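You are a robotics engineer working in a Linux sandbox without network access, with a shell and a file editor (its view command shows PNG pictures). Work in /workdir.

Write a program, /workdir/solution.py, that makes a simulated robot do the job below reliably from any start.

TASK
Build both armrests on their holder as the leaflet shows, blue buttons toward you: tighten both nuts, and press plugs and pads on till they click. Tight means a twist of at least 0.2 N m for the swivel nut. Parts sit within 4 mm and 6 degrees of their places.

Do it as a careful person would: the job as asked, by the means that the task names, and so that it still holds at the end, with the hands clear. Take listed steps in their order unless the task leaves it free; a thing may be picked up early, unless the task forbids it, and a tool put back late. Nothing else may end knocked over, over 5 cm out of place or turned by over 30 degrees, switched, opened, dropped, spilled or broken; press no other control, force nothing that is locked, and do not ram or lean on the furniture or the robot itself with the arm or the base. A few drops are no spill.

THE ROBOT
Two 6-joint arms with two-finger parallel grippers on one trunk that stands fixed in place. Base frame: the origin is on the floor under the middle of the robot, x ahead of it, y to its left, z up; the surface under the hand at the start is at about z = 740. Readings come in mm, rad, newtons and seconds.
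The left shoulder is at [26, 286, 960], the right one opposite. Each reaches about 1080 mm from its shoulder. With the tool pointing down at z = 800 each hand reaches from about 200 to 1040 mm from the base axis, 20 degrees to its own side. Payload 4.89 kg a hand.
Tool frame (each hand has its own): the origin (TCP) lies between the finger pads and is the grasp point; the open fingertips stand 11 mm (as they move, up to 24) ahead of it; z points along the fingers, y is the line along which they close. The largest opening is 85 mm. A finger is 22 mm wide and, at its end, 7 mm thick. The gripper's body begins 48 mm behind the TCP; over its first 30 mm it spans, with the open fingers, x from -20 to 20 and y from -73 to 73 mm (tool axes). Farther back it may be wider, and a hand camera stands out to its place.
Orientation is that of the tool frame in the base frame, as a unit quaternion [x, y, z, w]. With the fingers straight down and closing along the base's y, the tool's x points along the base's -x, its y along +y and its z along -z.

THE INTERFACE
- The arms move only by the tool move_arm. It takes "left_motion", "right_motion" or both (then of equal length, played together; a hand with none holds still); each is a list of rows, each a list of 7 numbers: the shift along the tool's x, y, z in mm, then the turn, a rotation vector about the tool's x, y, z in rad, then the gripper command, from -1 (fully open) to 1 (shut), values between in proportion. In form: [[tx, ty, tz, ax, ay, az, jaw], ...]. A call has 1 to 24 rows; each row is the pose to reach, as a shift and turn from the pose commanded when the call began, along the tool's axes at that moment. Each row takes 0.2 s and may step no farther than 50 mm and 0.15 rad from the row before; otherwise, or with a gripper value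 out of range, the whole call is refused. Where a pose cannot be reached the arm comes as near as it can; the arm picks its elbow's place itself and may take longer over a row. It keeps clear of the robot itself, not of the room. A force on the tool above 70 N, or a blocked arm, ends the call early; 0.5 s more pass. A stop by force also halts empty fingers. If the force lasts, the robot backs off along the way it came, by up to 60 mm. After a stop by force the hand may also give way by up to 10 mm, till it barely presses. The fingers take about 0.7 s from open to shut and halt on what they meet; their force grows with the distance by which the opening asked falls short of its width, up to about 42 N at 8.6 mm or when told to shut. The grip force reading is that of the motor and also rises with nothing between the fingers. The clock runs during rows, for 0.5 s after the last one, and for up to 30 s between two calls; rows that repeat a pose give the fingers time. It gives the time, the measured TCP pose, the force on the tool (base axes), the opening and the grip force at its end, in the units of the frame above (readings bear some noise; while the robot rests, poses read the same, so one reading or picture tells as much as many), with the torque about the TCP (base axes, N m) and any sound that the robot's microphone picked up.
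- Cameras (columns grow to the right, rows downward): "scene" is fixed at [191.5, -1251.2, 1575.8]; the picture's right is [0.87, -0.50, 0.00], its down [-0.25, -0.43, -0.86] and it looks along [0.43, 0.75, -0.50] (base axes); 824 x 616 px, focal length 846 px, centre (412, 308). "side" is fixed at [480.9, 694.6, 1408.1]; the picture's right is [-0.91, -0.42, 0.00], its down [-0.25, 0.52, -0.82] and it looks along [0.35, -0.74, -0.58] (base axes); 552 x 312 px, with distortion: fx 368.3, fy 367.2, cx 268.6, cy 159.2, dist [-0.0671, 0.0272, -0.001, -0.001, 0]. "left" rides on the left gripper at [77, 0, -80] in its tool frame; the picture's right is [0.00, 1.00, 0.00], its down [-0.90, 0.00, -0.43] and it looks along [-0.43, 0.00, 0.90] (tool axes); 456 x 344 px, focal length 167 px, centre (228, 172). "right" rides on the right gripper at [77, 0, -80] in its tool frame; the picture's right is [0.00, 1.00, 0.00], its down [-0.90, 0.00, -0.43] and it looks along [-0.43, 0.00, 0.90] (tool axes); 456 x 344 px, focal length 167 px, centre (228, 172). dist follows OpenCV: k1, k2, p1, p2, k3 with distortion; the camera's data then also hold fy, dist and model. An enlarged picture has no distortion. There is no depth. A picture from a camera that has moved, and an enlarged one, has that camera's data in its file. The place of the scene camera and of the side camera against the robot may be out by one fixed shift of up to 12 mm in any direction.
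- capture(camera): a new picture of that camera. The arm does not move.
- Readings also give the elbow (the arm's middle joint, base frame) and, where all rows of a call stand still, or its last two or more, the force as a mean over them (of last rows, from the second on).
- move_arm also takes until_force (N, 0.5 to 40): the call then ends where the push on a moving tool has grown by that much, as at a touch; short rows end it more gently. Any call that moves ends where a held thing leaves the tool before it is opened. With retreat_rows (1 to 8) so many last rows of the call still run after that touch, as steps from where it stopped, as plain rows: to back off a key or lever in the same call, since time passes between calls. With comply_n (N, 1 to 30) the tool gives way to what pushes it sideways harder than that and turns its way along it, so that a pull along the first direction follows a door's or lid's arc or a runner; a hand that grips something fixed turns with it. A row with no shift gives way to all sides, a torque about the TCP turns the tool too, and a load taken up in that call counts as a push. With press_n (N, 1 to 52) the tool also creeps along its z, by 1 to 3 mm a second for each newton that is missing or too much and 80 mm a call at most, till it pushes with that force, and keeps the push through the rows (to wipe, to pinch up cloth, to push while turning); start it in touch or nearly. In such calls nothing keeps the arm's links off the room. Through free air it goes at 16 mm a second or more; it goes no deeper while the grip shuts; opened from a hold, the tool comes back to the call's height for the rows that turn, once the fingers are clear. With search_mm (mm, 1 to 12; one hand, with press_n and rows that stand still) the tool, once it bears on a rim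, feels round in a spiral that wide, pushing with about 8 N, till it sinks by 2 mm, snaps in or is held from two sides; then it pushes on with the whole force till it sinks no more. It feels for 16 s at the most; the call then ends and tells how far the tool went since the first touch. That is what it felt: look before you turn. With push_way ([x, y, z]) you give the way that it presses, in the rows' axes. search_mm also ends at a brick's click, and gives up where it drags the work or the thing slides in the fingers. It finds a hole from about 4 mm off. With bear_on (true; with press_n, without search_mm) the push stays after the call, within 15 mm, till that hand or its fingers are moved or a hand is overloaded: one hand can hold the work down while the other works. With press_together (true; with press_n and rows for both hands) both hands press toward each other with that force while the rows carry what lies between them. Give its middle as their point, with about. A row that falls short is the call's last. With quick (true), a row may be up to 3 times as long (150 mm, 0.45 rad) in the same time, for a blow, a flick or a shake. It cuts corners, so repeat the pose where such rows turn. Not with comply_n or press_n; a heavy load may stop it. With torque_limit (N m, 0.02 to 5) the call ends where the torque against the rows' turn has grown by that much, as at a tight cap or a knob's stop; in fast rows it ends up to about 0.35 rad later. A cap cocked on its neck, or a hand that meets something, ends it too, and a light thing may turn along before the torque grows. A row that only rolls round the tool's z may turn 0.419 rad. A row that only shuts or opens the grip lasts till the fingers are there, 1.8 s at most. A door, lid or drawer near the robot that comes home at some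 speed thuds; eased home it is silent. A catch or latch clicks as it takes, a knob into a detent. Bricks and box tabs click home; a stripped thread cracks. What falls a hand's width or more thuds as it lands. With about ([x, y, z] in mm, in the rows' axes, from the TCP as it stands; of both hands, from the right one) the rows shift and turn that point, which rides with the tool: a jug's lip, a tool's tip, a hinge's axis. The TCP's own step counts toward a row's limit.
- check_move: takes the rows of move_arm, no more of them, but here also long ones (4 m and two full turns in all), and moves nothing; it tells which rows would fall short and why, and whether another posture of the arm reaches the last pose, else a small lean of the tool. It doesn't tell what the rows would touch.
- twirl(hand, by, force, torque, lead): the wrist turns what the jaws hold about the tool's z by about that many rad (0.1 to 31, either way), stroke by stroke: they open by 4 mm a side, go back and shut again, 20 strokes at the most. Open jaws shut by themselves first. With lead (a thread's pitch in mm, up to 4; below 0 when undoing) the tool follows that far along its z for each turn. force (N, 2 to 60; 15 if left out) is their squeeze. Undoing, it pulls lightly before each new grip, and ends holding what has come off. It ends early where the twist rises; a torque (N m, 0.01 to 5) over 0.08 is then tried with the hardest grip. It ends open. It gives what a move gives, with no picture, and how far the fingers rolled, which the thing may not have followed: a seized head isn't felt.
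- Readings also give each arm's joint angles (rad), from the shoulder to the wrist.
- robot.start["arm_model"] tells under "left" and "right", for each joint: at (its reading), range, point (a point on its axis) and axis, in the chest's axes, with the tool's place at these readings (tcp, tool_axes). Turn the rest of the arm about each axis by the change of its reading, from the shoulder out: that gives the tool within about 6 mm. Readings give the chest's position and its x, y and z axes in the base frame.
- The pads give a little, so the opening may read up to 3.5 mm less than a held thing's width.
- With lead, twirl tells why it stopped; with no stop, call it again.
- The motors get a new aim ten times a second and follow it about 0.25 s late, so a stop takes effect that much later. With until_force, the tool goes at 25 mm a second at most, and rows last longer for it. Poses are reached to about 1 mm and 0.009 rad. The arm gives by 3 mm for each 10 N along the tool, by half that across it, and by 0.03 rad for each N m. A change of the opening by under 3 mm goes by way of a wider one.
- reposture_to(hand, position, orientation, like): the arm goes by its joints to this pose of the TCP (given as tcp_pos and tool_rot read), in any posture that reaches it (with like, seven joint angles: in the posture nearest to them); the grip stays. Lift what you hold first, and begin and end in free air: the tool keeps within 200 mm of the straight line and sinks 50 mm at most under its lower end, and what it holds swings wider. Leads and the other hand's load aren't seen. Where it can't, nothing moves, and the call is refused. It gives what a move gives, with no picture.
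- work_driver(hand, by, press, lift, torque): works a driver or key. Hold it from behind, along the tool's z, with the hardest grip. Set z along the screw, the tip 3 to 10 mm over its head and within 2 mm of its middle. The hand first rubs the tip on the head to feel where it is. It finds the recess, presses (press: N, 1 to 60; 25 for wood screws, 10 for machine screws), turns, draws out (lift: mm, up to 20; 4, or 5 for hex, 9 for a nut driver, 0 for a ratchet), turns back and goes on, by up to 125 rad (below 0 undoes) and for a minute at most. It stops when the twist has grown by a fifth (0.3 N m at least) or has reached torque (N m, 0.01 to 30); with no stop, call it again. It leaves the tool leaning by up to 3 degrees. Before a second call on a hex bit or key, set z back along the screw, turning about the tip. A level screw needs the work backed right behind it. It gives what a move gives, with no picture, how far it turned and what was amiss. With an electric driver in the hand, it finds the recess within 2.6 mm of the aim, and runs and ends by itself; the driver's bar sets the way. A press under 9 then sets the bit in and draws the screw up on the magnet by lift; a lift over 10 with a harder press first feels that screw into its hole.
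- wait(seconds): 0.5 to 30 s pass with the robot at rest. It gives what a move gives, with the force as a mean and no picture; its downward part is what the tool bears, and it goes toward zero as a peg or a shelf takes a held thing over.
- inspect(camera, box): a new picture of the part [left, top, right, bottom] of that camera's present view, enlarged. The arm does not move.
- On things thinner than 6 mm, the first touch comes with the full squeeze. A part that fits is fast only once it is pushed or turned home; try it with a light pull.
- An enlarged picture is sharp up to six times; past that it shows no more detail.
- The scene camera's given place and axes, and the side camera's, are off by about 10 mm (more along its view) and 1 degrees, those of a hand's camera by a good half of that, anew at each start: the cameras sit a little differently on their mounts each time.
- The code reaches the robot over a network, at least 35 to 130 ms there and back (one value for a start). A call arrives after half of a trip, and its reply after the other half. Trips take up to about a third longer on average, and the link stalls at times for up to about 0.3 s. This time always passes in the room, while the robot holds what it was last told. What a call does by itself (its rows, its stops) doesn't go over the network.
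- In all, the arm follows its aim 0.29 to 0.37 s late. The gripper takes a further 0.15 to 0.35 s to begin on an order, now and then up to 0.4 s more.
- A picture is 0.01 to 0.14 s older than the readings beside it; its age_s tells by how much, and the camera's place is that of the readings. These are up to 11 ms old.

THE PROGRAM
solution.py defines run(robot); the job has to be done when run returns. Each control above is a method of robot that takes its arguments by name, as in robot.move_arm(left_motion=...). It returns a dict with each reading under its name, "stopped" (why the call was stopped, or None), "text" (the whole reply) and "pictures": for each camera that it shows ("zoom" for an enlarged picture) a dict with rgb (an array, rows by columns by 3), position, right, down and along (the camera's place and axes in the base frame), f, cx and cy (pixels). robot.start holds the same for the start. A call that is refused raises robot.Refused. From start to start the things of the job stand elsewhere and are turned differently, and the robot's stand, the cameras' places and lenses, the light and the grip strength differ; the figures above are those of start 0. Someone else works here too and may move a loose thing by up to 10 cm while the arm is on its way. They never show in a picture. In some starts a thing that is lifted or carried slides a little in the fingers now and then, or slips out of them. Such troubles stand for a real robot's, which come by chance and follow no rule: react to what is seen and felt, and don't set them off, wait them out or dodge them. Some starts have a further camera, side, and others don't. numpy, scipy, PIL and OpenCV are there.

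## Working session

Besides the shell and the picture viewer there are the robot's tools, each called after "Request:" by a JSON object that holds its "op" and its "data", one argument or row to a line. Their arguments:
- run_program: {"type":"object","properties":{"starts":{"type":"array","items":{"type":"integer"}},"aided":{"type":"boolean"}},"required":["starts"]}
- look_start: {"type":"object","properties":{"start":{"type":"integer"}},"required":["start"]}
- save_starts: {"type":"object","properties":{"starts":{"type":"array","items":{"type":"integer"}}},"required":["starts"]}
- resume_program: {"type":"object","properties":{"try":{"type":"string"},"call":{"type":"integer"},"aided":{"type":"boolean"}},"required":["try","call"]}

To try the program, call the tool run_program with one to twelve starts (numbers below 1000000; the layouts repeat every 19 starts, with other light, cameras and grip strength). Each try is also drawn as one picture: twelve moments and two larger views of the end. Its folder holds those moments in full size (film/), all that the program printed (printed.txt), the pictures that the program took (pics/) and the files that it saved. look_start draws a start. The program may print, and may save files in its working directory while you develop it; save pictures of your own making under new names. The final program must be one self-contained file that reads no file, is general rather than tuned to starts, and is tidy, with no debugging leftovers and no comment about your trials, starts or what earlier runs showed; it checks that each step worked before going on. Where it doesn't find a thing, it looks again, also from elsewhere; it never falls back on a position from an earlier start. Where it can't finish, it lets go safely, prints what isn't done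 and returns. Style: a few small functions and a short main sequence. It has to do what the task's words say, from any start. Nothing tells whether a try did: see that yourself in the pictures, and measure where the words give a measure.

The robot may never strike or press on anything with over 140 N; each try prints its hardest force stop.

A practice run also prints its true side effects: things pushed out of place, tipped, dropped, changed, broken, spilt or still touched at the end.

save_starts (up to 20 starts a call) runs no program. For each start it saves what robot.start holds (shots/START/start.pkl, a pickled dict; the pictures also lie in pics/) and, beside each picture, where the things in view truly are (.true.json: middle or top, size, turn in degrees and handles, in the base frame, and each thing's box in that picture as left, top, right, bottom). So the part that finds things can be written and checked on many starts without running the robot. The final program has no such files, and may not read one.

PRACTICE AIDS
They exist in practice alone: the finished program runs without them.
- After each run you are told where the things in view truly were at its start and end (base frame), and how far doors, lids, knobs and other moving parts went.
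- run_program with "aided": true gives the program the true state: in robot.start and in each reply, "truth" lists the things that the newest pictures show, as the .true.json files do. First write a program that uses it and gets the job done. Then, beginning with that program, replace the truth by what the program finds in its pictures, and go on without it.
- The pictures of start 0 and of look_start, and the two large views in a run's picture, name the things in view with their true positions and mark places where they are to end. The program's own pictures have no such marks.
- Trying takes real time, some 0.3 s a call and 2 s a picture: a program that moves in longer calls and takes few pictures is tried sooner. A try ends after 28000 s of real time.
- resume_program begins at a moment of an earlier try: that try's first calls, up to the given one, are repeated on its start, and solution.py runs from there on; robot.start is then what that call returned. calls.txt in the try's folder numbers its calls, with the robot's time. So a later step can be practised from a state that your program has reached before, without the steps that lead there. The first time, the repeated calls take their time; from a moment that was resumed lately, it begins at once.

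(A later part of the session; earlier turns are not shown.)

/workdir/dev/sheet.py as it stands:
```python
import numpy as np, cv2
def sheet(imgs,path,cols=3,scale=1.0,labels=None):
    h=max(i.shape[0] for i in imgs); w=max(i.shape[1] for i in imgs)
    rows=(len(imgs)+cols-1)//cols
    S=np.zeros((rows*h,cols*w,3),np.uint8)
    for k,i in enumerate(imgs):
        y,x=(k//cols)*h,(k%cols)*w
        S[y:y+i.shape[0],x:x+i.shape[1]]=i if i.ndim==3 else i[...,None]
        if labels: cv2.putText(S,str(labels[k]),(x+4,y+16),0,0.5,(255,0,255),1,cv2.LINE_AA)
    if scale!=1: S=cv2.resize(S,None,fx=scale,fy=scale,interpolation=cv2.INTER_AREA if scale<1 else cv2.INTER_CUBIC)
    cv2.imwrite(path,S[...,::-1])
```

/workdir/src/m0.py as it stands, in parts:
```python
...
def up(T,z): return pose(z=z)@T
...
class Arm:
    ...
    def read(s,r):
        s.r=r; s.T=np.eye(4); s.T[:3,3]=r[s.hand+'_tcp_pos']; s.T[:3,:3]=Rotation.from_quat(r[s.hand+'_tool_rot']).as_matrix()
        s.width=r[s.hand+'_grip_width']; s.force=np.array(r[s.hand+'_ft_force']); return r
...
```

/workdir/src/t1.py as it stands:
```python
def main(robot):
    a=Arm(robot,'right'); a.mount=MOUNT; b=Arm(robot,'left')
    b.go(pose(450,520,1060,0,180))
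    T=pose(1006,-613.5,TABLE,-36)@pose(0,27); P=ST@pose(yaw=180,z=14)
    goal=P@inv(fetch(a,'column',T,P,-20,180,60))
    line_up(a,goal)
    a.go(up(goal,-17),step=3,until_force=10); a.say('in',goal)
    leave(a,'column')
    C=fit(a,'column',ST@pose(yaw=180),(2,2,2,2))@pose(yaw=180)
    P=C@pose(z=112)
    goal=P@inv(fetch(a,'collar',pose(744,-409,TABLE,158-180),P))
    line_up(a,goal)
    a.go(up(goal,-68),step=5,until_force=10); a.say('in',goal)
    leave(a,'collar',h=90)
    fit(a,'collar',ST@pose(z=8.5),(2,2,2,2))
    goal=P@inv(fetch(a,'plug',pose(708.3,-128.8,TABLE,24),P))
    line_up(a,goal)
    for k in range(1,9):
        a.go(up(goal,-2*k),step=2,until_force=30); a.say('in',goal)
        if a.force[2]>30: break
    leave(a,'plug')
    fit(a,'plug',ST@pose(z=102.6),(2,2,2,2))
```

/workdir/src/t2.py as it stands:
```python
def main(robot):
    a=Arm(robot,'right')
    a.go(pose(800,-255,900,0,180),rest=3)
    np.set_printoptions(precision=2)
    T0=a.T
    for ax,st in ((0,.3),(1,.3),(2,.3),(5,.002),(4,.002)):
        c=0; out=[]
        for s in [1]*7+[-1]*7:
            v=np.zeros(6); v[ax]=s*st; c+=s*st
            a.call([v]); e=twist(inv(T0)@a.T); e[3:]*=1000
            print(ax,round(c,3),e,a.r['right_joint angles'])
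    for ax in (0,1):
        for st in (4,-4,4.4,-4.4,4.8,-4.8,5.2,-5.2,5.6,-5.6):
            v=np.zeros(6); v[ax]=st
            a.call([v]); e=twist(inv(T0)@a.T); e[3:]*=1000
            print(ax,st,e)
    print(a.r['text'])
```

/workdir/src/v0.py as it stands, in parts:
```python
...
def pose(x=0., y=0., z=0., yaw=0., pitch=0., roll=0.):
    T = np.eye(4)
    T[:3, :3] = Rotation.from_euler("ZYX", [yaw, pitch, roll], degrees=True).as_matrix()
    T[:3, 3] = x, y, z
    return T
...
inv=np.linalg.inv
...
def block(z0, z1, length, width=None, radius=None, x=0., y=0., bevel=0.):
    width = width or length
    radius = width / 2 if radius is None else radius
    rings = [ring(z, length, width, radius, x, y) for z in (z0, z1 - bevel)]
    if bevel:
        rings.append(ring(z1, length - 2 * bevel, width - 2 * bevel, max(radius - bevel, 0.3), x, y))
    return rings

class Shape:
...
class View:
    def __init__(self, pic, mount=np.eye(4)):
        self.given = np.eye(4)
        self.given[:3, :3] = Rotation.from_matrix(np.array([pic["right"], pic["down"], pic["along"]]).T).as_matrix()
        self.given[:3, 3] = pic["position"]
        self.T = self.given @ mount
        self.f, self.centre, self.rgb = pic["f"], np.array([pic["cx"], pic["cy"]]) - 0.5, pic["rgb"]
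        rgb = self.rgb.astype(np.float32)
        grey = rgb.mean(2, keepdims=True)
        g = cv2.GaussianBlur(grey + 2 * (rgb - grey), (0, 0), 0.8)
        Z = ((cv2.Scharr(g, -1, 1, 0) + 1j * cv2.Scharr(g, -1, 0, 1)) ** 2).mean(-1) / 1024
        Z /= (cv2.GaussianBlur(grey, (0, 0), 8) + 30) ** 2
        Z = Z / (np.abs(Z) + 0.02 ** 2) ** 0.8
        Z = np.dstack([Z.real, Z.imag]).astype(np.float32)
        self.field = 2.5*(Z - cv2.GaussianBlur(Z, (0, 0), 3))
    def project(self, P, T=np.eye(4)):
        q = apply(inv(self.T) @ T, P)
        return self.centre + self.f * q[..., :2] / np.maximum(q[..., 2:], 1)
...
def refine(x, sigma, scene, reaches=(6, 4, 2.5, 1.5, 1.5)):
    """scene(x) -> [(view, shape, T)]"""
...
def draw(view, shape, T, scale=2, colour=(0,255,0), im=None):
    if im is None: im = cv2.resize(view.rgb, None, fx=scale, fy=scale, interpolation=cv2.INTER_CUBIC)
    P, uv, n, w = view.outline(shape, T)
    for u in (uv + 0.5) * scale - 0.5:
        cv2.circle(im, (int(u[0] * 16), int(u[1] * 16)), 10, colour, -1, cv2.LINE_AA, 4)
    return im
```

Request:
{"op": "run_program", "data": {
  "starts": [19,38],
  "aided": true
}}

```text
start 19: the program ran to its end; ended at 58 s after 46 calls; force stops 0; side effects: none; picture: runs/011_start19/film.png
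truly, at the start (base frame, mm): armrest column middle [1041.0, 284.0, 796.0], turned 158.0 degrees; guide collar middle [864.0, 236.0, 748.0], turned 62.0 degrees; armrest sleeve middle [854.0, 348.0, 821.0], turned 2.0 degrees; swivel latch middle [719.0, 41.0, 753.0], turned 51.0 degrees; swivel disc middle [661.0, -25.0, 744.0], turned 126.0 degrees; swivel plate middle [948.0, 107.0, 749.0], turned -91.0 degrees; brass spacer middle [710.0, 232.0, 744.0], turned -167.0 degrees; armrest column middle [1006.0, -613.0, 796.0], turned 54.0 degrees; guide collar middle [745.0, -409.0, 748.0], turned 68.0 degrees; armrest sleeve middle [856.0, -696.0, 821.0], turned 54.0 degrees; swivel latch middle [929.0, -498.0, 753.0], turned 110.0 degrees; swivel disc middle [839.0, -464.0, 744.0], turned -144.0 degrees; swivel plate middle [895.0, -370.0, 749.0], turned 103.0 degrees; brass spacer middle [682.0, -309.0, 744.0], turned 3.0 degrees; glide plug middle [630.0, 202.0, 750.0], turned -161.0 degrees; swivel nut middle [772.0, 282.0, 747.0], turned -164.0 degrees
truly, at the end (base frame, mm): armrest column middle [1041.0, 284.0, 796.0], turned 158.0 degrees; guide collar middle [864.0, 236.0, 748.0], turned 62.0 degrees; armrest sleeve middle [854.0, 348.0, 821.0], turned 2.0 degrees; swivel latch middle [719.0, 41.0, 753.0], turned 51.0 degrees; swivel disc middle [661.0, -25.0, 744.0], turned 126.0 degrees; swivel plate middle [948.0, 107.0, 749.0], turned -91.0 degrees; brass spacer middle [710.0, 232.0, 744.0], turned -167.0 degrees; armrest column middle [1006.0, -613.0, 796.0], turned 54.0 degrees; guide collar middle [745.0, -409.0, 748.0], turned 68.0 degrees; armrest sleeve middle [856.0, -696.0, 821.0], turned 54.0 degrees; swivel latch middle [929.0,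 -498.0, 753.0], turned 110.0 degrees; swivel disc middle [839.0, -464.0, 744.0], turned -144.0 degrees; swivel plate middle [895.0, -370.0, 749.0], turned 103.0 degrees; brass spacer middle [682.0, -309.0, 744.0], turned 3.0 degrees; glide plug middle [630.0, 202.0, 750.0], turned -161.0 degrees; swivel nut middle [772.0, 282.0, 747.0], turned -164.0 degrees
cal [4.37, 1.3, 3.76, 0.24, -0.5, 0.04, -0.07, 0.09, -0.97, 0.05] 0.5165516520785444
  fit column  [-0.7  0.3  0.   0.8] 0.41 [1021.4 -591.   739.7  -35.2    0.     0. ]
25.2 grip err [-31.8  57.9  49.1  24.2   3.1  -1.3] F [0.1 0.3 0.7] w 0.0 17.2  []
27.2 carried at [ 984.  -530.3  917.8] F [ 0.4 -0.1  0.4] w 0.0 18.0  []
{'name': 'armrest column', 'centre': [1006.0, -613.0, 796.0], 'size': [91.0, 50.0, 112.0], 'yaw': 54.0, 'tilt': 0, 'foot_top_z': [740.0, 852.0]}
  fit column  [-0.2  0.3  0.   0.4] 0.21 [1021.7 -591.2  739.7  -35.6    0.     0. ]
35.7 grip err [30.7 42.9 23.6 25.   0.9 -0.6] F [ 0.8  0.9 -0.3] w 0.1 15.9  []
37.8 carried at [1043.5 -543.6  900. ] F [-0.6 -0.2 -0.8] w 0.1 16.4  []
{'name': 'armrest column', 'centre': [1006.0, -613.0, 796.0], 'size': [91.0, 50.0, 112.0], 'yaw': 54.0, 'tilt': 0, 'foot_top_z': [740.0, 852.0]}
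  fit column  [-0.2  0.2  0.   0.7] 0.44 [1021.6 -591.2  739.7  -35.3    0.     0. ]
45.0 grip err [ 2.5 35.3 76.2 24.   0.6 -1. ] F [-0.8  0.1  0.4] w 0.0 16.9  []
47.0 carried at [1015.3 -552.5  934.5] F [-0.6  0.1 -0.2] w 0.0 17.7  []
{'name': 'armrest column', 'centre': [1006.0, -613.0, 796.0], 'size': [91.0, 50.0, 112.0], 'yaw': 54.0, 'tilt': 0, 'foot_top_z': [740.0, 852.0]}
  fit column held [ 0.3 -0.1 -0.1 -0.1  0.3  0.3] 0.05 [1051.9 -561.7  774.4  -18.9    0.3   -0.1]
49.9 over err [ 185.7 -217.7   -2.6  147.4   -0.5   -0.1] F [ 1.1 -0.3 -1.2] w 84.9 0.0  []
50.8 over err [ 185.1 -218.7    2.   147.    -0.4   -0. ] F [ 0.9 -0.2 -0.3] w 84.9 0.1  []
51.7 over err [ 183.9 -220.6    4.1  147.    -0.4   -0.2] F [ 0.1 -0.4 -0.8] w 84.9 0.1  []
54.4 in err [ 179.4 -231.4    4.3  146.5   -0.4    0.4] F [-0.9  0.5 -0.7] w 84.9 0.0  []
56.1 open at [1007.1 -517.6  945.3] F [-0.6  0.   0.3] w 36.3 0.0  []
  fit column  [-2.1 -1.3 -0.2  2.8] 0.11 [ 802.1 -253.6  750.5 -177.1    0.     0. ]
abort column

start 38: the program ran to its end; ended at 58 s after 46 calls; force stops 0; side effects: none; picture: runs/011_start38/film.png
truly, at the start (base frame, mm): armrest column middle [1041.0, 284.0, 796.0], turned 158.0 degrees; guide collar middle [864.0, 236.0, 748.0], turned 62.0 degrees; armrest sleeve middle [854.0, 348.0, 821.0], turned 2.0 degrees; swivel latch middle [719.0, 41.0, 753.0], turned 51.0 degrees; swivel disc middle [661.0, -25.0, 744.0], turned 126.0 degrees; swivel plate middle [948.0, 107.0, 749.0], turned -91.0 degrees; brass spacer middle [710.0, 232.0, 744.0], turned -167.0 degrees; armrest column middle [1006.0, -613.0, 796.0], turned 54.0 degrees; guide collar middle [745.0, -409.0, 748.0], turned 68.0 degrees; armrest sleeve middle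 [856.0, -696.0, 821.0], turned 54.0 degrees; swivel latch middle [929.0, -498.0, 753.0], turned 110.0 degrees; swivel disc middle [839.0, -464.0, 744.0], turned -144.0 degrees; swivel plate middle [895.0, -370.0, 749.0], turned 103.0 degrees; brass spacer middle [682.0, -309.0, 744.0], turned 3.0 degrees; glide plug middle [630.0, 202.0, 750.0], turned -161.0 degrees; swivel nut middle [772.0, 282.0, 747.0], turned -164.0 degrees
truly, at the end (base frame, mm): armrest column middle [1041.0, 284.0, 796.0], turned 158.0 degrees; guide collar middle [864.0, 236.0, 748.0], turned 62.0 degrees; armrest sleeve middle [854.0, 348.0, 821.0], turned 2.0 degrees; swivel latch middle [719.0, 41.0, 753.0], turned 51.0 degrees; swivel disc middle [661.0, -25.0, 744.0], turned 126.0 degrees; swivel plate middle [948.0, 107.0, 749.0], turned -91.0 degrees; brass spacer middle [710.0, 232.0, 744.0], turned -167.0 degrees; armrest column middle [1006.0, -613.0, 796.0], turned 54.0 degrees; guide collar middle [745.0, -409.0, 748.0], turned 68.0 degrees; armrest sleeve middle [856.0, -696.0, 821.0], turned 54.0 degrees; swivel latch middle [929.0, -498.0, 753.0], turned 110.0 degrees; swivel disc middle [839.0, -464.0, 744.0], turned -144.0 degrees; swivel plate middle [895.0, -370.0, 749.0], turned 103.0 degrees; brass spacer middle [682.0, -309.0, 744.0], turned 3.0 degrees; glide plug middle [630.0, 202.0, 750.0], turned -161.0 degrees; swivel nut middle [772.0, 282.0, 747.0], turned -164.0 degrees
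cal [3.52, 4.88, -4.89, -0.33, -0.55, -0.09, -0.17, -0.36, -0.88, 0.07] 0.423477262519402
  fit column  [-1.3 -0.6  0.   1.1] 0.38 [1020.5 -591.4  739.7  -34.9    0.     0. ]
25.6 grip err [-30.6  58.5  48.2  24.4   2.7  -1.3] F [ 0.  -0.3  0.4] w 0.1 29.6  []
27.7 carried at [ 983.4 -530.1  918.3] F [-0.6 -0.2  0.1] w 0.1 29.8  []
{'name': 'armrest column', 'centre': [1006.0, -613.0, 796.0], 'size': [91.0, 50.0, 112.0], 'yaw': 54.0, 'tilt': 0, 'foot_top_z': [740.0, 852.0]}
  fit column  [-1.5 -0.3  0.   2.5] 0.17 [1020.3 -590.8  739.7  -33.5    0.     0. ]
35.8 grip err [31.8 38.4 22.2 23.4  1.  -0.8] F [ 0.  -0.5  0.5] w 0.1 29.3  []
37.9 carried at [1043.  -547.9  897.9] F [ 0.6 -0.7 -0.3] w 0.1 28.5  []
{'name': 'armrest column', 'centre': [1006.0, -613.0, 796.0], 'size': [91.0, 50.0, 112.0], 'yaw': 54.0, 'tilt': 0, 'foot_top_z': [740.0, 852.0]}
  fit column  [-0.3 -0.4  0.   0.8] 0.39 [1021.2 -591.6  739.7  -35.2    0.     0. ]
45.2 grip err [ 3.4 32.8 77.1 23.5  0.8 -0.8] F [-0.2  0.3  0.6] w 0.0 29.4  []
47.2 carried at [1017.5 -554.6  934.8] F [ 0.2 -0.6  0.2] w 0.0 29.4  []
{'name': 'armrest column', 'centre': [1006.0, -613.0, 796.0], 'size': [91.0, 50.0, 112.0], 'yaw': 54.0, 'tilt': 0, 'foot_top_z': [740.0, 852.0]}
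  fit column held [ 1.  -0.8  0.1 -5.   0.  -0.7] 0.07 [1051.3 -562.2  772.8  -24.6   -0.2   -0.5]
50.1 over err [ 187.  -225.7   -2.7  142.4    0.1    0.8] F [-0.2  1.1  0.1] w 85.5 0.1  []
51.1 over err [ 186.7 -226.9   -0.   142.3    0.2    0.7] F [-0.2 -0.5  0.1] w 85.5 0.0  []
52.0 over err [ 185.5 -227.5    2.   142.3    0.2    0.7] F [-0.7 -0.4 -0.3] w 85.5 0.1  []
54.7 in err [ 180.1 -239.1    1.8  141.2    0.3    1.3] F [ 0.5 -0.3 -0.6] w 85.5 0.1  []
56.6 open at [1007.9 -519.3  944.4] F [ 0.4  0.3 -0.2] w 36.5 0.0  []
  fit column  [2.8 0.5 2.6 1.1] 0.08 [ 797.1 -255.8  753.4 -178.9    0.     0. ]
abort column
```

```bash
cd /workdir; for d in runs/011* runs/012*; do echo $d; sed 's/the commanded pose.*//' $d/printed.txt | grep -v ' over err' | cut -c1-180 | head -60; done
```

```text
runs/011_start19
cal [4.37, 1.3, 3.76, 0.24, -0.5, 0.04, -0.07, 0.09, -0.97, 0.05] 0.5165516520785444
  fit column  [-0.7  0.3  0.   0.8] 0.41 [1021.4 -591.   739.7  -35.2    0.     0. ]
25.2 grip err [-31.8  57.9  49.1  24.2   3.1  -1.3] F [0.1 0.3 0.7] w 0.0 17.2  []
27.2 carried at [ 984.  -530.3  917.8] F [ 0.4 -0.1  0.4] w 0.0 18.0  []
{'name': 'armrest column', 'centre': [1006.0, -613.0, 796.0], 'size': [91.0, 50.0, 112.0], 'yaw': 54.0, 'tilt': 0, 'foot_top_z': [740.0, 852.0]}
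  fit column  [-0.2  0.3  0.   0.4] 0.21 [1021.7 -591.2  739.7  -35.6    0.     0. ]
35.7 grip err [30.7 42.9 23.6 25.   0.9 -0.6] F [ 0.8  0.9 -0.3] w 0.1 15.9  []
37.8 carried at [1043.5 -543.6  900. ] F [-0.6 -0.2 -0.8] w 0.1 16.4  []
{'name': 'armrest column', 'centre': [1006.0, -613.0, 796.0], 'size': [91.0, 50.0, 112.0], 'yaw': 54.0, 'tilt': 0, 'foot_top_z': [740.0, 852.0]}
  fit column  [-0.2  0.2  0.   0.7] 0.44 [1021.6 -591.2  739.7  -35.3    0.     0. ]
45.0 grip err [ 2.5 35.3 76.2 24.   0.6 -1. ] F [-0.8  0.1  0.4] w 0.0 16.9  []
47.0 carried at [1015.3 -552.5  934.5] F [-0.6  0.1 -0.2] w 0.0 17.7  []
{'name': 'armrest column', 'centre': [1006.0, -613.0, 796.0], 'size': [91.0, 50.0, 112.0], 'yaw': 54.0, 'tilt': 0, 'foot_top_z': [740.0, 852.0]}
  fit column held [ 0.3 -0.1 -0.1 -0.1  0.3  0.3] 0.05 [1051.9 -561.7  774.4  -18.9    0.3   -0.1]
54.4 in err [ 179.4 -231.4    4.3  146.5   -0.4    0.4] F [-0.9  0.5 -0.7] w 84.9 0.0  []
56.1 open at [1007.1 -517.6  945.3] F [-0.6  0.   0.3] w 36.3 0.0  []
  fit column  [-2.1 -1.3 -0.2  2.8] 0.11 [ 802.1 -253.6  750.5 -177.1    0.     0. ]
abort column
runs/011_start38
cal [3.52, 4.88, -4.89, -0.33, -0.55, -0.09, -0.17, -0.36, -0.88, 0.07] 0.423477262519402
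  fit column  [-1.3 -0.6  0.   1.1] 0.38 [1020.5 -591.4  739.7  -34.9    0.     0. ]
25.6 grip err [-30.6  58.5  48.2  24.4   2.7  -1.3] F [ 0.  -0.3  0.4] w 0.1 29.6  []
27.7 carried at [ 983.4 -530.1  918.3] F [-0.6 -0.2  0.1] w 0.1 29.8  []
{'name': 'armrest column', 'centre': [1006.0, -613.0, 796.0], 'size': [91.0, 50.0, 112.0], 'yaw': 54.0, 'tilt': 0, 'foot_top_z': [740.0, 852.0]}
  fit column  [-1.5 -0.3  0.   2.5] 0.17 [1020.3 -590.8  739.7  -33.5    0.     0. ]
35.8 grip err [31.8 38.4 22.2 23.4  1.  -0.8] F [ 0.  -0.5  0.5] w 0.1 29.3  []
37.9 carried at [1043.  -547.9  897.9] F [ 0.6 -0.7 -0.3] w 0.1 28.5  []
{'name': 'armrest column', 'centre': [1006.0, -613.0, 796.0], 'size': [91.0, 50.0, 112.0], 'yaw': 54.0, 'tilt': 0, 'foot_top_z': [740.0, 852.0]}
  fit column  [-0.3 -0.4  0.   0.8] 0.39 [1021.2 -591.6  739.7  -35.2    0.     0. ]
45.2 grip err [ 3.4 32.8 77.1 23.5  0.8 -0.8] F [-0.2  0.3  0.6] w 0.0 29.4  []
47.2 carried at [1017.5 -554.6  934.8] F [ 0.2 -0.6  0.2] w 0.0 29.4  []
{'name': 'armrest column', 'centre': [1006.0, -613.0, 796.0], 'size': [91.0, 50.0, 112.0], 'yaw': 54.0, 'tilt': 0, 'foot_top_z': [740.0, 852.0]}
  fit column held [ 1.  -0.8  0.1 -5.   0.  -0.7] 0.07 [1051.3 -562.2  772.8  -24.6   -0.2   -0.5]
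54.7 in err [ 180.1 -239.1    1.8  141.2    0.3    1.3] F [ 0.5 -0.3 -0.6] w 85.5 0.1  []
56.6 open at [1007.9 -519.3  944.4] F [ 0.4  0.3 -0.2] w 36.5 0.0  []
  fit column  [2.8 0.5 2.6 1.1] 0.08 [ 797.1 -255.8  753.4 -178.9    0.     0. ]
abort column
runs/012*sed: can't read runs/012*/printed.txt: No such file or directory
```

```bash
cd /workdir; export OMP_NUM_THREADS=1 OPENBLAS_NUM_THREADS=1; cat > dev/leaf.py <<'EOF'
import sys; sys.path.insert(0,'/workdir/dev')
import pickle; from sheet import sheet; from vis import *
V=pickle.load(open('/workdir/runs/006_start0/views.pkl','rb')); m1=np.load('/workdir/dev/m1r.npy')
vs=[View(V['leaflet',i],m1) for i in (0,1)]
def tri(uvs):
    f=lambda P:np.concatenate([v.project(P)-u for v,u in zip(vs,uvs)])
    r=least_squares(f,[1100,-160,800.]); return r.x,r.fun
for uv in [((104,101),(134,45)),((312,101),(298,146)),((89,260),(58,212)),((322,260),(270,266))]: print(tri(uv))
def build(W,H): return [block(-2,0,H,W,.5,x=H/2)],[]
counts=Shape(*build(370,270)).counts
def scene(x):
    sh=Shape(*build(*x[:2]),counts=counts)
    return [(v,sh,pose(x[2],x[3],x[4],x[5],-x[6])) for v in vs]
x,s=refine([370,270,1015,-160,741,0,55],[9,9,9,9,.1,2,4],scene,(20,14,8,5,3,2,1.5)); print(x,s)
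sheet([draw(v,sh,T,1.5) for v,sh,T in scene(x)],'/workdir/pics/a.png',2)
EOF
python dev/leaf.py
```

```text
(array([1008.84, -402.54,  740.05]), array([ 0.12,  0.97,  0.37, -0.78]))
(array([1010.8 ,   19.17,  740.61]), array([ 0.17,  1.15,  0.52, -1.35]))
(array([1160.32, -403.55, 1002.91]), array([ 0.19,  0.74,  0.03, -0.63]))
(array([1146.58,    6.15, 1010.47]), array([-0.25, -0.78,  0.12,  1.07]))
[ 329.71  274.92 1009.06 -170.54  741.     -0.48   63.34] 0.3684195187737714
```

View /workdir/pics/a.png

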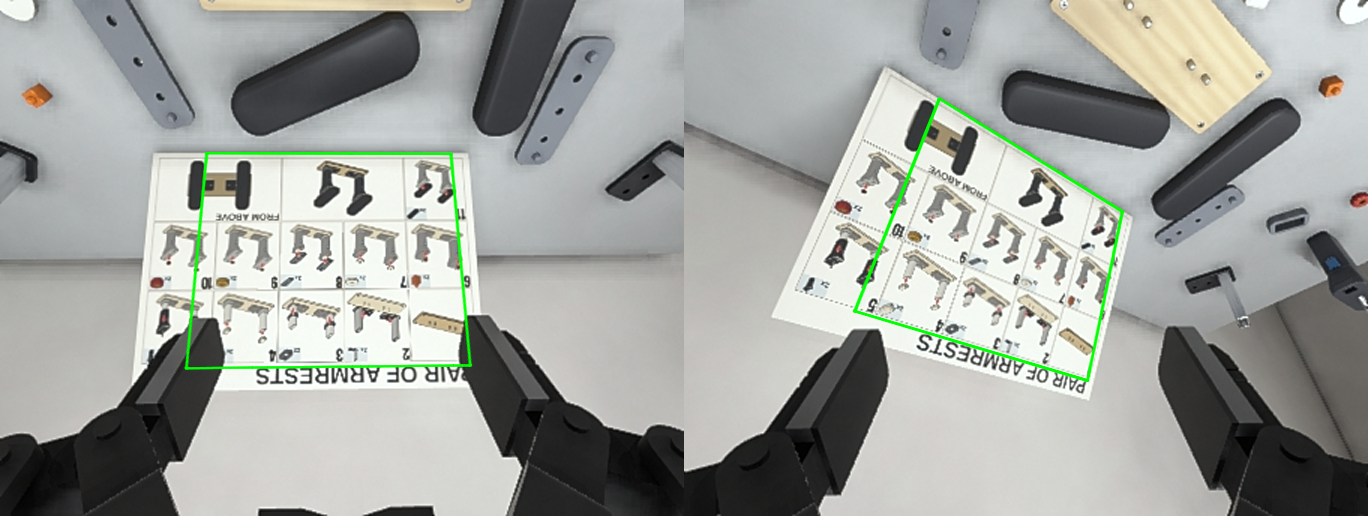

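```bash
cd /workdir; cat >> dev/leaf.py <<'EOF'
counts=Shape(*build(420,297)).counts
x,s=refine([420,297,1010,-191.7,740.3,0,60],[1,1,3,3,.1,1,2],scene,(4,3,2,1.5)); print(x,s)
sheet([draw(v,sh,T,1.5) for v,sh,T in scene(x)],'/workdir/pics/a.png',2)
EOF
python dev/leaf.py | tail -1
cd src; rm -f t1.py t2.py t3.py; cat > a_geo.py <<'EOF'
"""Builds two armrests on their holder. Lengths are in mm, angles in degrees, poses are 4 x 4 matrices."""
from dataclasses import dataclass
from functools import lru_cache
from itertools import product

import cv2
import numpy as np
from numpy.linalg import inv, norm
from scipy.ndimage import maximum_filter
from scipy.spatial.transform import Rotation

TABLE = 739.7


class Unfinished(Exception):
    """A step of the job could not be done."""


# ---------------------------------------------------------------- geometry

def pose(x=0.0, y=0.0, z=0.0, yaw=0.0, pitch=0.0, roll=0.0):
    angles = np.radians([yaw, pitch, roll])
    (a, b, c), (u, v, w) = np.cos(angles), np.sin(angles)
    return np.array([[a * b, a * v * w - u * c, a * v * c + u * w, x],
                     [u * b, u * v * w + a * c, u * v * c - a * w, y],
                     [-v, b * w, b * c, z], [0, 0, 0, 1]])


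def apply(T, points):
    return np.asarray(points) @ T[:3, :3].T + T[:3, 3]


def raised(T, height):
    return pose(z=height) @ T


def unit(v):
    return v / (norm(v, axis=-1, keepdims=True) + 1e-9)


def twist(T):
    """Shift and rotation vector of a pose."""
    return np.r_[T[:3, 3], Rotation.from_matrix(T[:3, :3]).as_rotvec()]


def placed(position, rotation):
    T = np.eye(4)
    T[:3, 3], T[:3, :3] = position, rotation.as_matrix()
    return T


def between(A, B, share):
    step = share * twist(inv(A) @ B)
    return A @ placed(step[:3], Rotation.from_rotvec(step[3:]))


def ring(z, length, width=None, radius=None, x=0.0, y=0.0):
    """The 28 corners of a level rounded rectangle or circle."""
    width = width or length
    radius = radius or width / 2
    angle = np.radians(np.repeat([0, 90, 180, 270], 7) + np.tile(np.linspace(0.5, 89.5, 7), 4))
    c, s = np.cos(angle), np.sin(angle)
    return np.c_[x + np.sign(c) * (length / 2 - radius) + radius * c,
                 y + np.sign(s) * (width / 2 - radius) + radius * s, np.full(28, z)]


def block(bottom, top, length, width=None, radius=None, x=0.0, y=0.0, bevel=0.0):
    width = width or length
    radius = radius or width / 2
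    rings = [ring(z, length, width, radius, x, y) for z in (bottom, top - bevel)]
    if bevel:
        rings.append(ring(top, length - 2 * bevel, width - 2 * bevel, max(radius - bevel, 0.3), x, y))
    return rings


class Shape:
    """Convex solids, each a stack of rings, and marks: the rims of holes in faces that look up."""

    def __init__(self, solids, marks=()):
        edges, self.solids = [], []
        cap = np.tile([0, 0, 1.0], (1, 28, 1))
        for k, rings in enumerate(solids):
            V = np.array(rings)
            W = np.roll(V, -1, 1)
            side = unit(np.cross(W[:-1] - V[:-1] + W[1:] - V[1:], V[1:] - V[:-1]))
            N = np.concatenate([-cap, side, cap])
            flags = np.zeros((len(V), 28, 2)) + [0, k]
            edges.append(np.dstack([V[:-1], V[1:], side, np.roll(side, 1, 1), flags[1:]]))
            flags[-1, :, 0] = 1
            edges.append(np.dstack([V, W, N[:-1], N[1:], flags]))
            D = (N * np.concatenate([V[:1], V[:-1], V[-1:]])).sum(-1)
            self.solids.append((N.reshape(-1, 3)[27:-27], D.ravel()[27:-27], V.reshape(-1, 3)))
        edges += [np.c_[m, np.roll(m, -1, 0), cap[0], cap[0], np.tile([2, -1], (28, 1))] for m in marks]
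        E = np.concatenate([e.reshape(-1, 14) for e in edges])
        length = norm(E[:, 3:6] - E[:, :3], axis=1)
        count = np.ceil(length / 1.5).astype(int).clip(1)
        share = np.concatenate([(np.arange(n) + 0.5) / n for n in count])[:, None]
        E = np.repeat(E, count, 0)
        self.points = E[:, :3] * (1 - share) + E[:, 3:6] * share
        self.tangent, self.sides = unit(E[:, 3:6] - E[:, :3]), (E[:, 6:9], E[:, 9:12])
        self.crease, self.owner = E[:, 12], E[:, 13]
        self.weight = np.repeat(length / count, count) * np.maximum(self.crease, 1)
        self.middle = (self.points.min(0) + self.points.max(0)) / 2
        self.radius = norm(self.points - self.middle, axis=1).max()
        self.skin = self.points[np.unique(np.round(self.points / 12), axis=0, return_index=True)[1]]

    def visible(self, eye):
        """Indices of the edge points that are seen from the eye."""
        sight = eye - self.points
        first, second = ((sight * side).sum(1) > 0 for side in self.sides)
        seen = np.flatnonzero((first != second) | (second & (self.crease > 0)))
        for k, (N, D, _) in enumerate(self.solids):
            rate = sight[seen] @ N.T + 1e-9
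            t = (D - 0.3 - self.points[seen] @ N.T) / rate
            hidden = np.where(rate < 0, t, 0).max(1).clip(0) < np.where(rate > 0, t, 1).min(1)
            seen = seen[~hidden | (self.owner[seen] == k)]
        return seen

    def distance(self, points):
        return np.min([(points @ N.T - D).max(1) for N, D, _ in self.solids], axis=0)

EOF
cat > b_parts.py <<'EOF'

# ---------------------------------------------------------------- the things of the job

SHAPES = dict(
    holder=Shape([block(0, 11.2, 100, 254, 6)] + [block(11.2, 26, 8, y=y, bevel=2) for y in (-65, -37, 37, 65)],
                 [ring(12, 8.2, x=x, y=y) for x in (-39, 39) for y in (-116, 116)]),
    leaflet=Shape([[ring(0, 200, 420, 0.1, x=100), ring(257, 0.4, 420, 0.1, x=148.5)]]),
    column=Shape([block(0, 8.5, 50, 91, 7, y=-26.6), block(8.5, 112, 40, 20, 3.3, bevel=2)],
                 [ring(112, 34, 14, 0.1), ring(8.5, 9.1, y=-30), ring(8.5, 9.1, y=-58)]),
    collar=Shape([block(0, 15.5, 58, 34, 10)], [ring(15.5, 43.1, 21.3, 0.1)]),
    plug=Shape([block(9.4, 21, 45, 23, 4, bevel=2.9), block(0, 9.4, 33.9, 13.8, 1)]),
    sleeve=Shape([block(0, 76, 57.6, 35.7, 10),
                  [ring(76, 57.6, 35.7, 10), ring(112.4, 103.5, 45.8, 14), ring(122.3, 103.5, 45.8, 14)],
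                  block(122.3, 162, 8, bevel=1)], [ring(122.3, 17.4, 17.4, 0.1, x=-37.4)]),
    latch=Shape([block(0, 18.7, 16, 16, 1.6), block(18.7, 27, 8, bevel=2)]),
    disc=Shape([block(0, 7.3, 40)], [ring(7.3, 8.8)]),
    plate=Shape([block(0, 9.5, 150, 48, 15.3)] + [block(9.5, 19, 10, x=x, bevel=1.6) for x in (-60, 60)],
                [ring(9.5, 8.8, x=x) for x in (-37, 0, 37)]),
    spacer=Shape([block(0, 7.6, 22, bevel=0.6)], [ring(7.6, 10.4)]),
    nut=Shape([block(4.1, 13.8, 25.8, bevel=1.35), block(0, 4.1, 18.4)], [ring(13.8, 8.5), ring(13.8, 12.1)]),
    pad=Shape([[ring(0, 214, 57, 24), ring(18.5, 214, 57, 24), ring(26, 209, 52, 21.6), ring(29.5, 198, 41, 16)]]),
)

EOF
cat > c_view.py <<'EOF'

# ---------------------------------------------------------------- seeing

def edge_field(rgb):
    """Edge strength, with the edge's direction doubled, as two channels."""
    rgb = rgb.astype(np.float32)
    grey = rgb.mean(2, keepdims=True)
    smooth = cv2.GaussianBlur(grey + 2 * (rgb - grey), (0, 0), 0.8)
    Z = ((cv2.Scharr(smooth, -1, 1, 0) + 1j * cv2.Scharr(smooth, -1, 0, 1)) ** 2).mean(-1) / 1024
    Z /= (cv2.GaussianBlur(grey, (0, 0), 8) + 30) ** 2
    Z /= (np.abs(Z) + 0.02 ** 2) ** 0.8
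    Z = np.dstack([Z.real, Z.imag]).astype(np.float32)
    return 2.5 * (Z - cv2.GaussianBlur(Z, (0, 0), 3))


def doubled(normal):
    return np.c_[normal[:, 0] ** 2 - normal[:, 1] ** 2, 2 * normal[:, 0] * normal[:, 1]]


class View:
    """A picture and its camera's pose, corrected by the camera's mount."""

    def __init__(self, picture, mount):
        axes = np.array([picture["right"], picture["down"], picture["along"]]).T
        self.given = placed(picture["position"], Rotation.from_matrix(axes))
        self.T = self.given @ mount
        self.focal, self.centre = picture["f"], np.array([picture["cx"], picture["cy"]]) - 0.5
        self.rgb = np.asarray(picture["rgb"])
        self.field = edge_field(self.rgb)

    def project(self, points, T=np.eye(4)):
        q = apply(inv(self.T) @ T, points)
        return self.centre + self.focal * q[..., :2] / np.maximum(q[..., 2:], 1)

    def holds(self, pixels):
        return ((pixels > 3) & (pixels < np.array(self.rgb.shape[1::-1]) - 4)).all(-1)

    def match(self, shape, T, reach):
        """For the shape's visible edge points: the nearest picture edge, its normal, a weight and its strength."""
        seen = shape.visible((inv(T) @ self.T)[:3, 3])
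        points = shape.points[seen]
        pixels = self.project(points, T)
        along = self.project(points + shape.tangent[seen], T) - pixels
        normal = unit(along) @ [[0, 1], [-1, 0]]
        steps = np.arange(-reach - 1, reach + 1.01, 0.2)
        probes = (pixels + steps[:, None, None] * normal).astype(np.float32)
        edge = (cv2.remap(self.field, probes, None, cv2.INTER_LINEAR) * doubled(normal)).sum(-1)
        peak = (edge[1:-1] > edge[:-2]) & (edge[1:-1] >= edge[2:])
        edge = edge[1:-1] * peak * np.exp(-0.5 * (steps[1:-1, None] / reach) ** 2)
        weight = shape.weight[seen] * norm(along, axis=1) * self.holds(pixels) / 3
        return points, pixels + steps[edge.argmax(0) + 1, None] * normal, normal, weight, edge.max(0).clip(0, 1)


def refine(scene, sigma, reaches):
    """Fits x, of prior spread sigma, so that the (view, shape, pose) of scene(x) lie on the pictures' edges."""
    sigma = np.array(sigma, float)
    x, free = np.zeros(len(sigma)), np.flatnonzero(sigma)
    for reach in reaches:
        found = [view.match(shape, T, reach) for view, shape, T in scene(x)]

        def misfit(x):
            return np.concatenate([((view.project(points, T) - pixels) * normal).sum(1)
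                                   for (view, _, T), (points, pixels, normal, _, _) in zip(scene(x), found)])

        length, strength = (np.concatenate([match[k] for match in found]) for k in (3, 4))
        error = misfit(x)
        slope = np.array([(misfit(x + d) - error) / 0.01 for d in 0.01 * np.eye(len(x))[free]])
        step, prior = np.zeros(len(free)), sigma[free] ** -2
        for _ in range(5):
            weighted = slope * length * strength / (1 + ((error + step @ slope) / (0.4 * reach)) ** 2)
            step = -np.linalg.solve(weighted @ slope.T + np.diag(prior), weighted @ error + prior * x[free])
        x[free] += step
    return x, length @ strength / (length.sum() + 1e-9)


def fit(views, name, T, sigma, reaches=(6, 4, 2.5, 1.5, 1.5)):
    """Refines a thing's pose by shifts and turns in the base's axes; gives it with a score."""
    shape = SHAPES[name]
    pivot = pose(*apply(T, shape.middle))
    local = inv(pivot) @ T
    x, score = refine(lambda x: [(view, shape, pivot @ pose(*x) @ local) for view in views], sigma, reaches)
    return pivot @ pose(*x) @ local, score


def from_above(views, corner, size, cell, z):
    """The views' edges, laid on a level grid at height z and averaged."""
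    total, count = np.zeros((*size, 2), np.float32), np.full(size, 0.3, np.float32)
    grid = np.dstack([corner + cell * np.indices(size)[::-1].transpose(1, 2, 0), np.full(size, z)])
    for view in views:
        pixels = view.project(grid).astype(np.float32)
        inside = view.holds(pixels)
        if inside.any():
            box = tuple(slice(i.min(), i.max() + 1) for i in np.nonzero(inside))
            blur = 0.4 * cell * view.focal / (view.T[2, 3] - z)
            flat = cv2.remap(cv2.GaussianBlur(view.rgb, (0, 0), blur), pixels[box], None, cv2.INTER_LINEAR,
                             borderMode=cv2.BORDER_REPLICATE)
            total[box] += edge_field(flat) * inside[box][..., None]
            count += inside
    return total / count[..., None]


def candidates(views, name, rests, area, number):
    """The poses in the area at which the thing's outline, seen from above, matches best."""
    shape = SHAPES[name]
    cell = np.clip(shape.radius / 16, 1.5, 5)
    rim = int(shape.radius / cell) + 2
    rows, columns = ((area[1] - area[0])[::-1] / cell).astype(int)
    level = lru_cache(None)(lambda k: from_above(views, area[0] - rim * cell, (rows + 2 * rim, columns + 2 * rim),
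                                                 cell, TABLE + 2 * cell * k))
    strength = lru_cache(None)(lambda k, turn: level(k) @ np.float32([np.cos(turn * np.pi / 6), np.sin(turn * np.pi / 6)]))
    best, which = np.zeros((rows, columns), np.float32), np.zeros((rows, columns), int)
    for index, rest in enumerate(rests):
        seen = shape.visible(apply(inv(rest), [0, 0, 3000]))
        along = shape.tangent[seen] @ rest[:2, :3].T
        weight = np.cumsum(shape.weight[seen] * norm(along, axis=1))
        picks = np.searchsorted(weight, (np.arange(80) + 0.5) / 80 * weight[-1])
        total = np.zeros_like(best)
        for (x, y, z), (u, v) in zip(apply(rest, shape.points[seen[picks]]), along[picks]):
            edges = strength(round((z - TABLE) / (2 * cell)), round(np.arctan2(u, -v) * 12 / np.pi) % 12)
            total += edges[rim + round(y / cell):, rim + round(x / cell):][:rows, :columns]
        which[total > best] = index
        best = np.maximum(best, total)
    peaks = np.argwhere((best == maximum_filter(best, rim)) & (best > 0))
    peaks = sorted(peaks, key=lambda peak: -best[tuple(peak)])[:number]
    return [pose(*(area[0] + cell * peak[::-1])) @ rests[which[tuple(peak)]] for peak in peaks]

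EOF
cat > /workdir/dev/th.py <<'EOF'
import sys,pickle,time; sys.path.insert(0,'/workdir/dev')
exec(''.join(open('/workdir/src/'+f).read() for f in ('a_geo.py','b_parts.py','c_view.py')))
from sheet import sheet
np.set_printoptions(precision=1,suppress=True,linewidth=170)
for s in list(range(21))+[30,38]:
    st=pickle.load(open(f'/workdir/shots/{s}/start.pkl','rb')); out=[]
    t=time.time()
    for h in ('left','right'):
        v=View(st['pictures'][h],np.eye(4))
        c=candidates([v],'holder',[pose(z=TABLE,yaw=y) for y in range(0,180,5)],np.array([[550,-400],[1050,300.]]),3)
        r=[fit([v],'holder',T,(5,5,0,3),(3,2,1.5)) for T in c]
        out.append([(T[:2,3].round().tolist(),round(np.degrees(np.arctan2(T[1,0],T[0,0]))),round(float(sc),2)) for T,sc in r[:2]])
    print(s,out,round(time.time()-t,1))
EOF
python /workdir/dev/th.py
```

```text
[ 421.33  296.08 1009.11 -193.53  740.31   -0.26   61.1 ] 0.46131007512411865
0 [[([798.0, -171.0], 0, 0.38), ([1028.0, -108.0], 60, 0.23)], [([793.0, -195.0], 0, 0.39), ([794.0, -69.0], -1, 0.33)]] 0.9
1 [[([801.0, -7.0], 0, 0.4), ([1002.0, -119.0], 29, 0.26)], [([794.0, -18.0], 0, 0.46), ([863.0, -156.0], 99, 0.41)]] 1.6
2 [[([749.0, -161.0], 0, 0.48), ([814.0, -329.0], 104, 0.32)], [([749.0, -159.0], 0, 0.42), ([998.0, -206.0], 2, 0.28)]] 1.6
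3 [[([855.0, -7.0], 0, 0.44), ([945.0, 166.0], 91, 0.33)], [([860.0, -14.0], 0, 0.57), ([1011.0, -36.0], 121, 0.27)]] 1.1
4 [[([751.0, -5.0], 0, 0.45), ([882.0, 48.0], 67, 0.37)], [([750.0, -9.0], 0, 0.44), ([860.0, 42.0], 115, 0.34)]] 1.1
5 [[([797.0, -55.0], -1, 0.45), ([976.0, 124.0], 80, 0.35)], [([794.0, -62.0], 0, 0.47), ([880.0, -2.0], 114, 0.4)]] 1.0
6 [[([758.0, -10.0], 1, 0.52), ([997.0, -312.0], 40, 0.28)], [([748.0, -11.0], 1, 0.5), ([980.0, 189.0], 140, 0.28)]] 1.3
7 [[([745.0, 42.0], 0, 0.51), ([1031.0, 159.0], 64, 0.36)], [([750.0, 36.0], 0, 0.52), ([1044.0, 270.0], 141, 0.25)]] 1.2
8 [[([746.0, -68.0], 0, 0.58), ([823.0, 39.0], 91, 0.34)], [([743.0, -58.0], 0, 0.42), ([872.0, -6.0], 116, 0.33)]] 1.1
9 [[([759.0, -110.0], 0, 0.55), ([1002.0, -23.0], 66, 0.36)], [([751.0, -112.0], 1, 0.56), ([960.0, -39.0], 107, 0.27)]] 1.1
10 [[([741.0, 34.0], 0, 0.53), ([956.0, 58.0], 61, 0.26)], [([755.0, 45.0], 1, 0.48), ([925.0, -45.0], -1, 0.26)]] 1.2
11 [[([841.0, -55.0], 176, 0.33), ([925.0, 23.0], 90, 0.41)], [([1013.0, -104.0], 2, 0.35), ([850.0, -57.0], 0, 0.38)]] 1.1
12 [[([865.0, -37.0], -1, 0.37), ([914.0, 219.0], 84, 0.2)], [([945.0, 51.0], 118, 0.32), ([857.0, -8.0], -1, 0.42)]] 0.8
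13 [[([800.0, -2.0], 0, 0.44), ([878.0, -190.0], 90, 0.26)], [([804.0, -15.0], 0, 0.47), ([789.0, 226.0], 141, 0.18)]] 0.8
14 [[([1022.0, 119.0], 60, 0.38), ([868.0, -96.0], 29, 0.22)], [([922.0, -388.0], 65, 0.35), ([785.0, 34.0], 3, 0.33)]] 1.0
15 [[([798.0, -62.0], 0, 0.43), ([799.0, -169.0], 1, 0.26)], [([810.0, -52.0], 0, 0.46), ([806.0, -140.0], 175, 0.26)]] 0.7
16 [[([792.0, -53.0], 0, 0.35), ([866.0, 89.0], 64, 0.31)], [([795.0, -55.0], 0, 0.48), ([1033.0, 85.0], 120, 0.36)]] 1.4
17 [[([759.0, -66.0], 1, 0.4), ([955.0, -90.0], 51, 0.23)], [([734.0, -60.0], 3, 0.32), ([979.0, -37.0], 82, 0.24)]] 0.9
18 [[([751.0, -158.0], 0, 0.45), ([867.0, -136.0], 66, 0.29)], [([740.0, -161.0], 1, 0.51), ([955.0, -189.0], 99, 0.28)]] 1.1
19 [[([946.0, 4.0], 64, 0.3), ([798.0, -153.0], 0, 0.36)], [([1045.0, -218.0], 94, 0.36), ([984.0, 38.0], 89, 0.25)]] 1.1
20 [[([815.0, -24.0], 0, 0.37), ([947.0, 98.0], 66, 0.35)], [([801.0, -13.0], 0, 0.51), ([1025.0, 9.0], 114, 0.4)]] 1.2
30 [[([844.0, -57.0], 1, 0.48), ([1011.0, -123.0], 0, 0.23)], [([998.0, -109.0], 2, 0.32), ([883.0, 14.0], 114, 0.38)]] 1.2
38 [[([797.0, -147.0], 0, 0.33), ([947.0, -50.0], 84, 0.24)], [([1035.0, -207.0], 3, 0.29), ([792.0, -162.0], 0, 0.32)]] 1.1
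```

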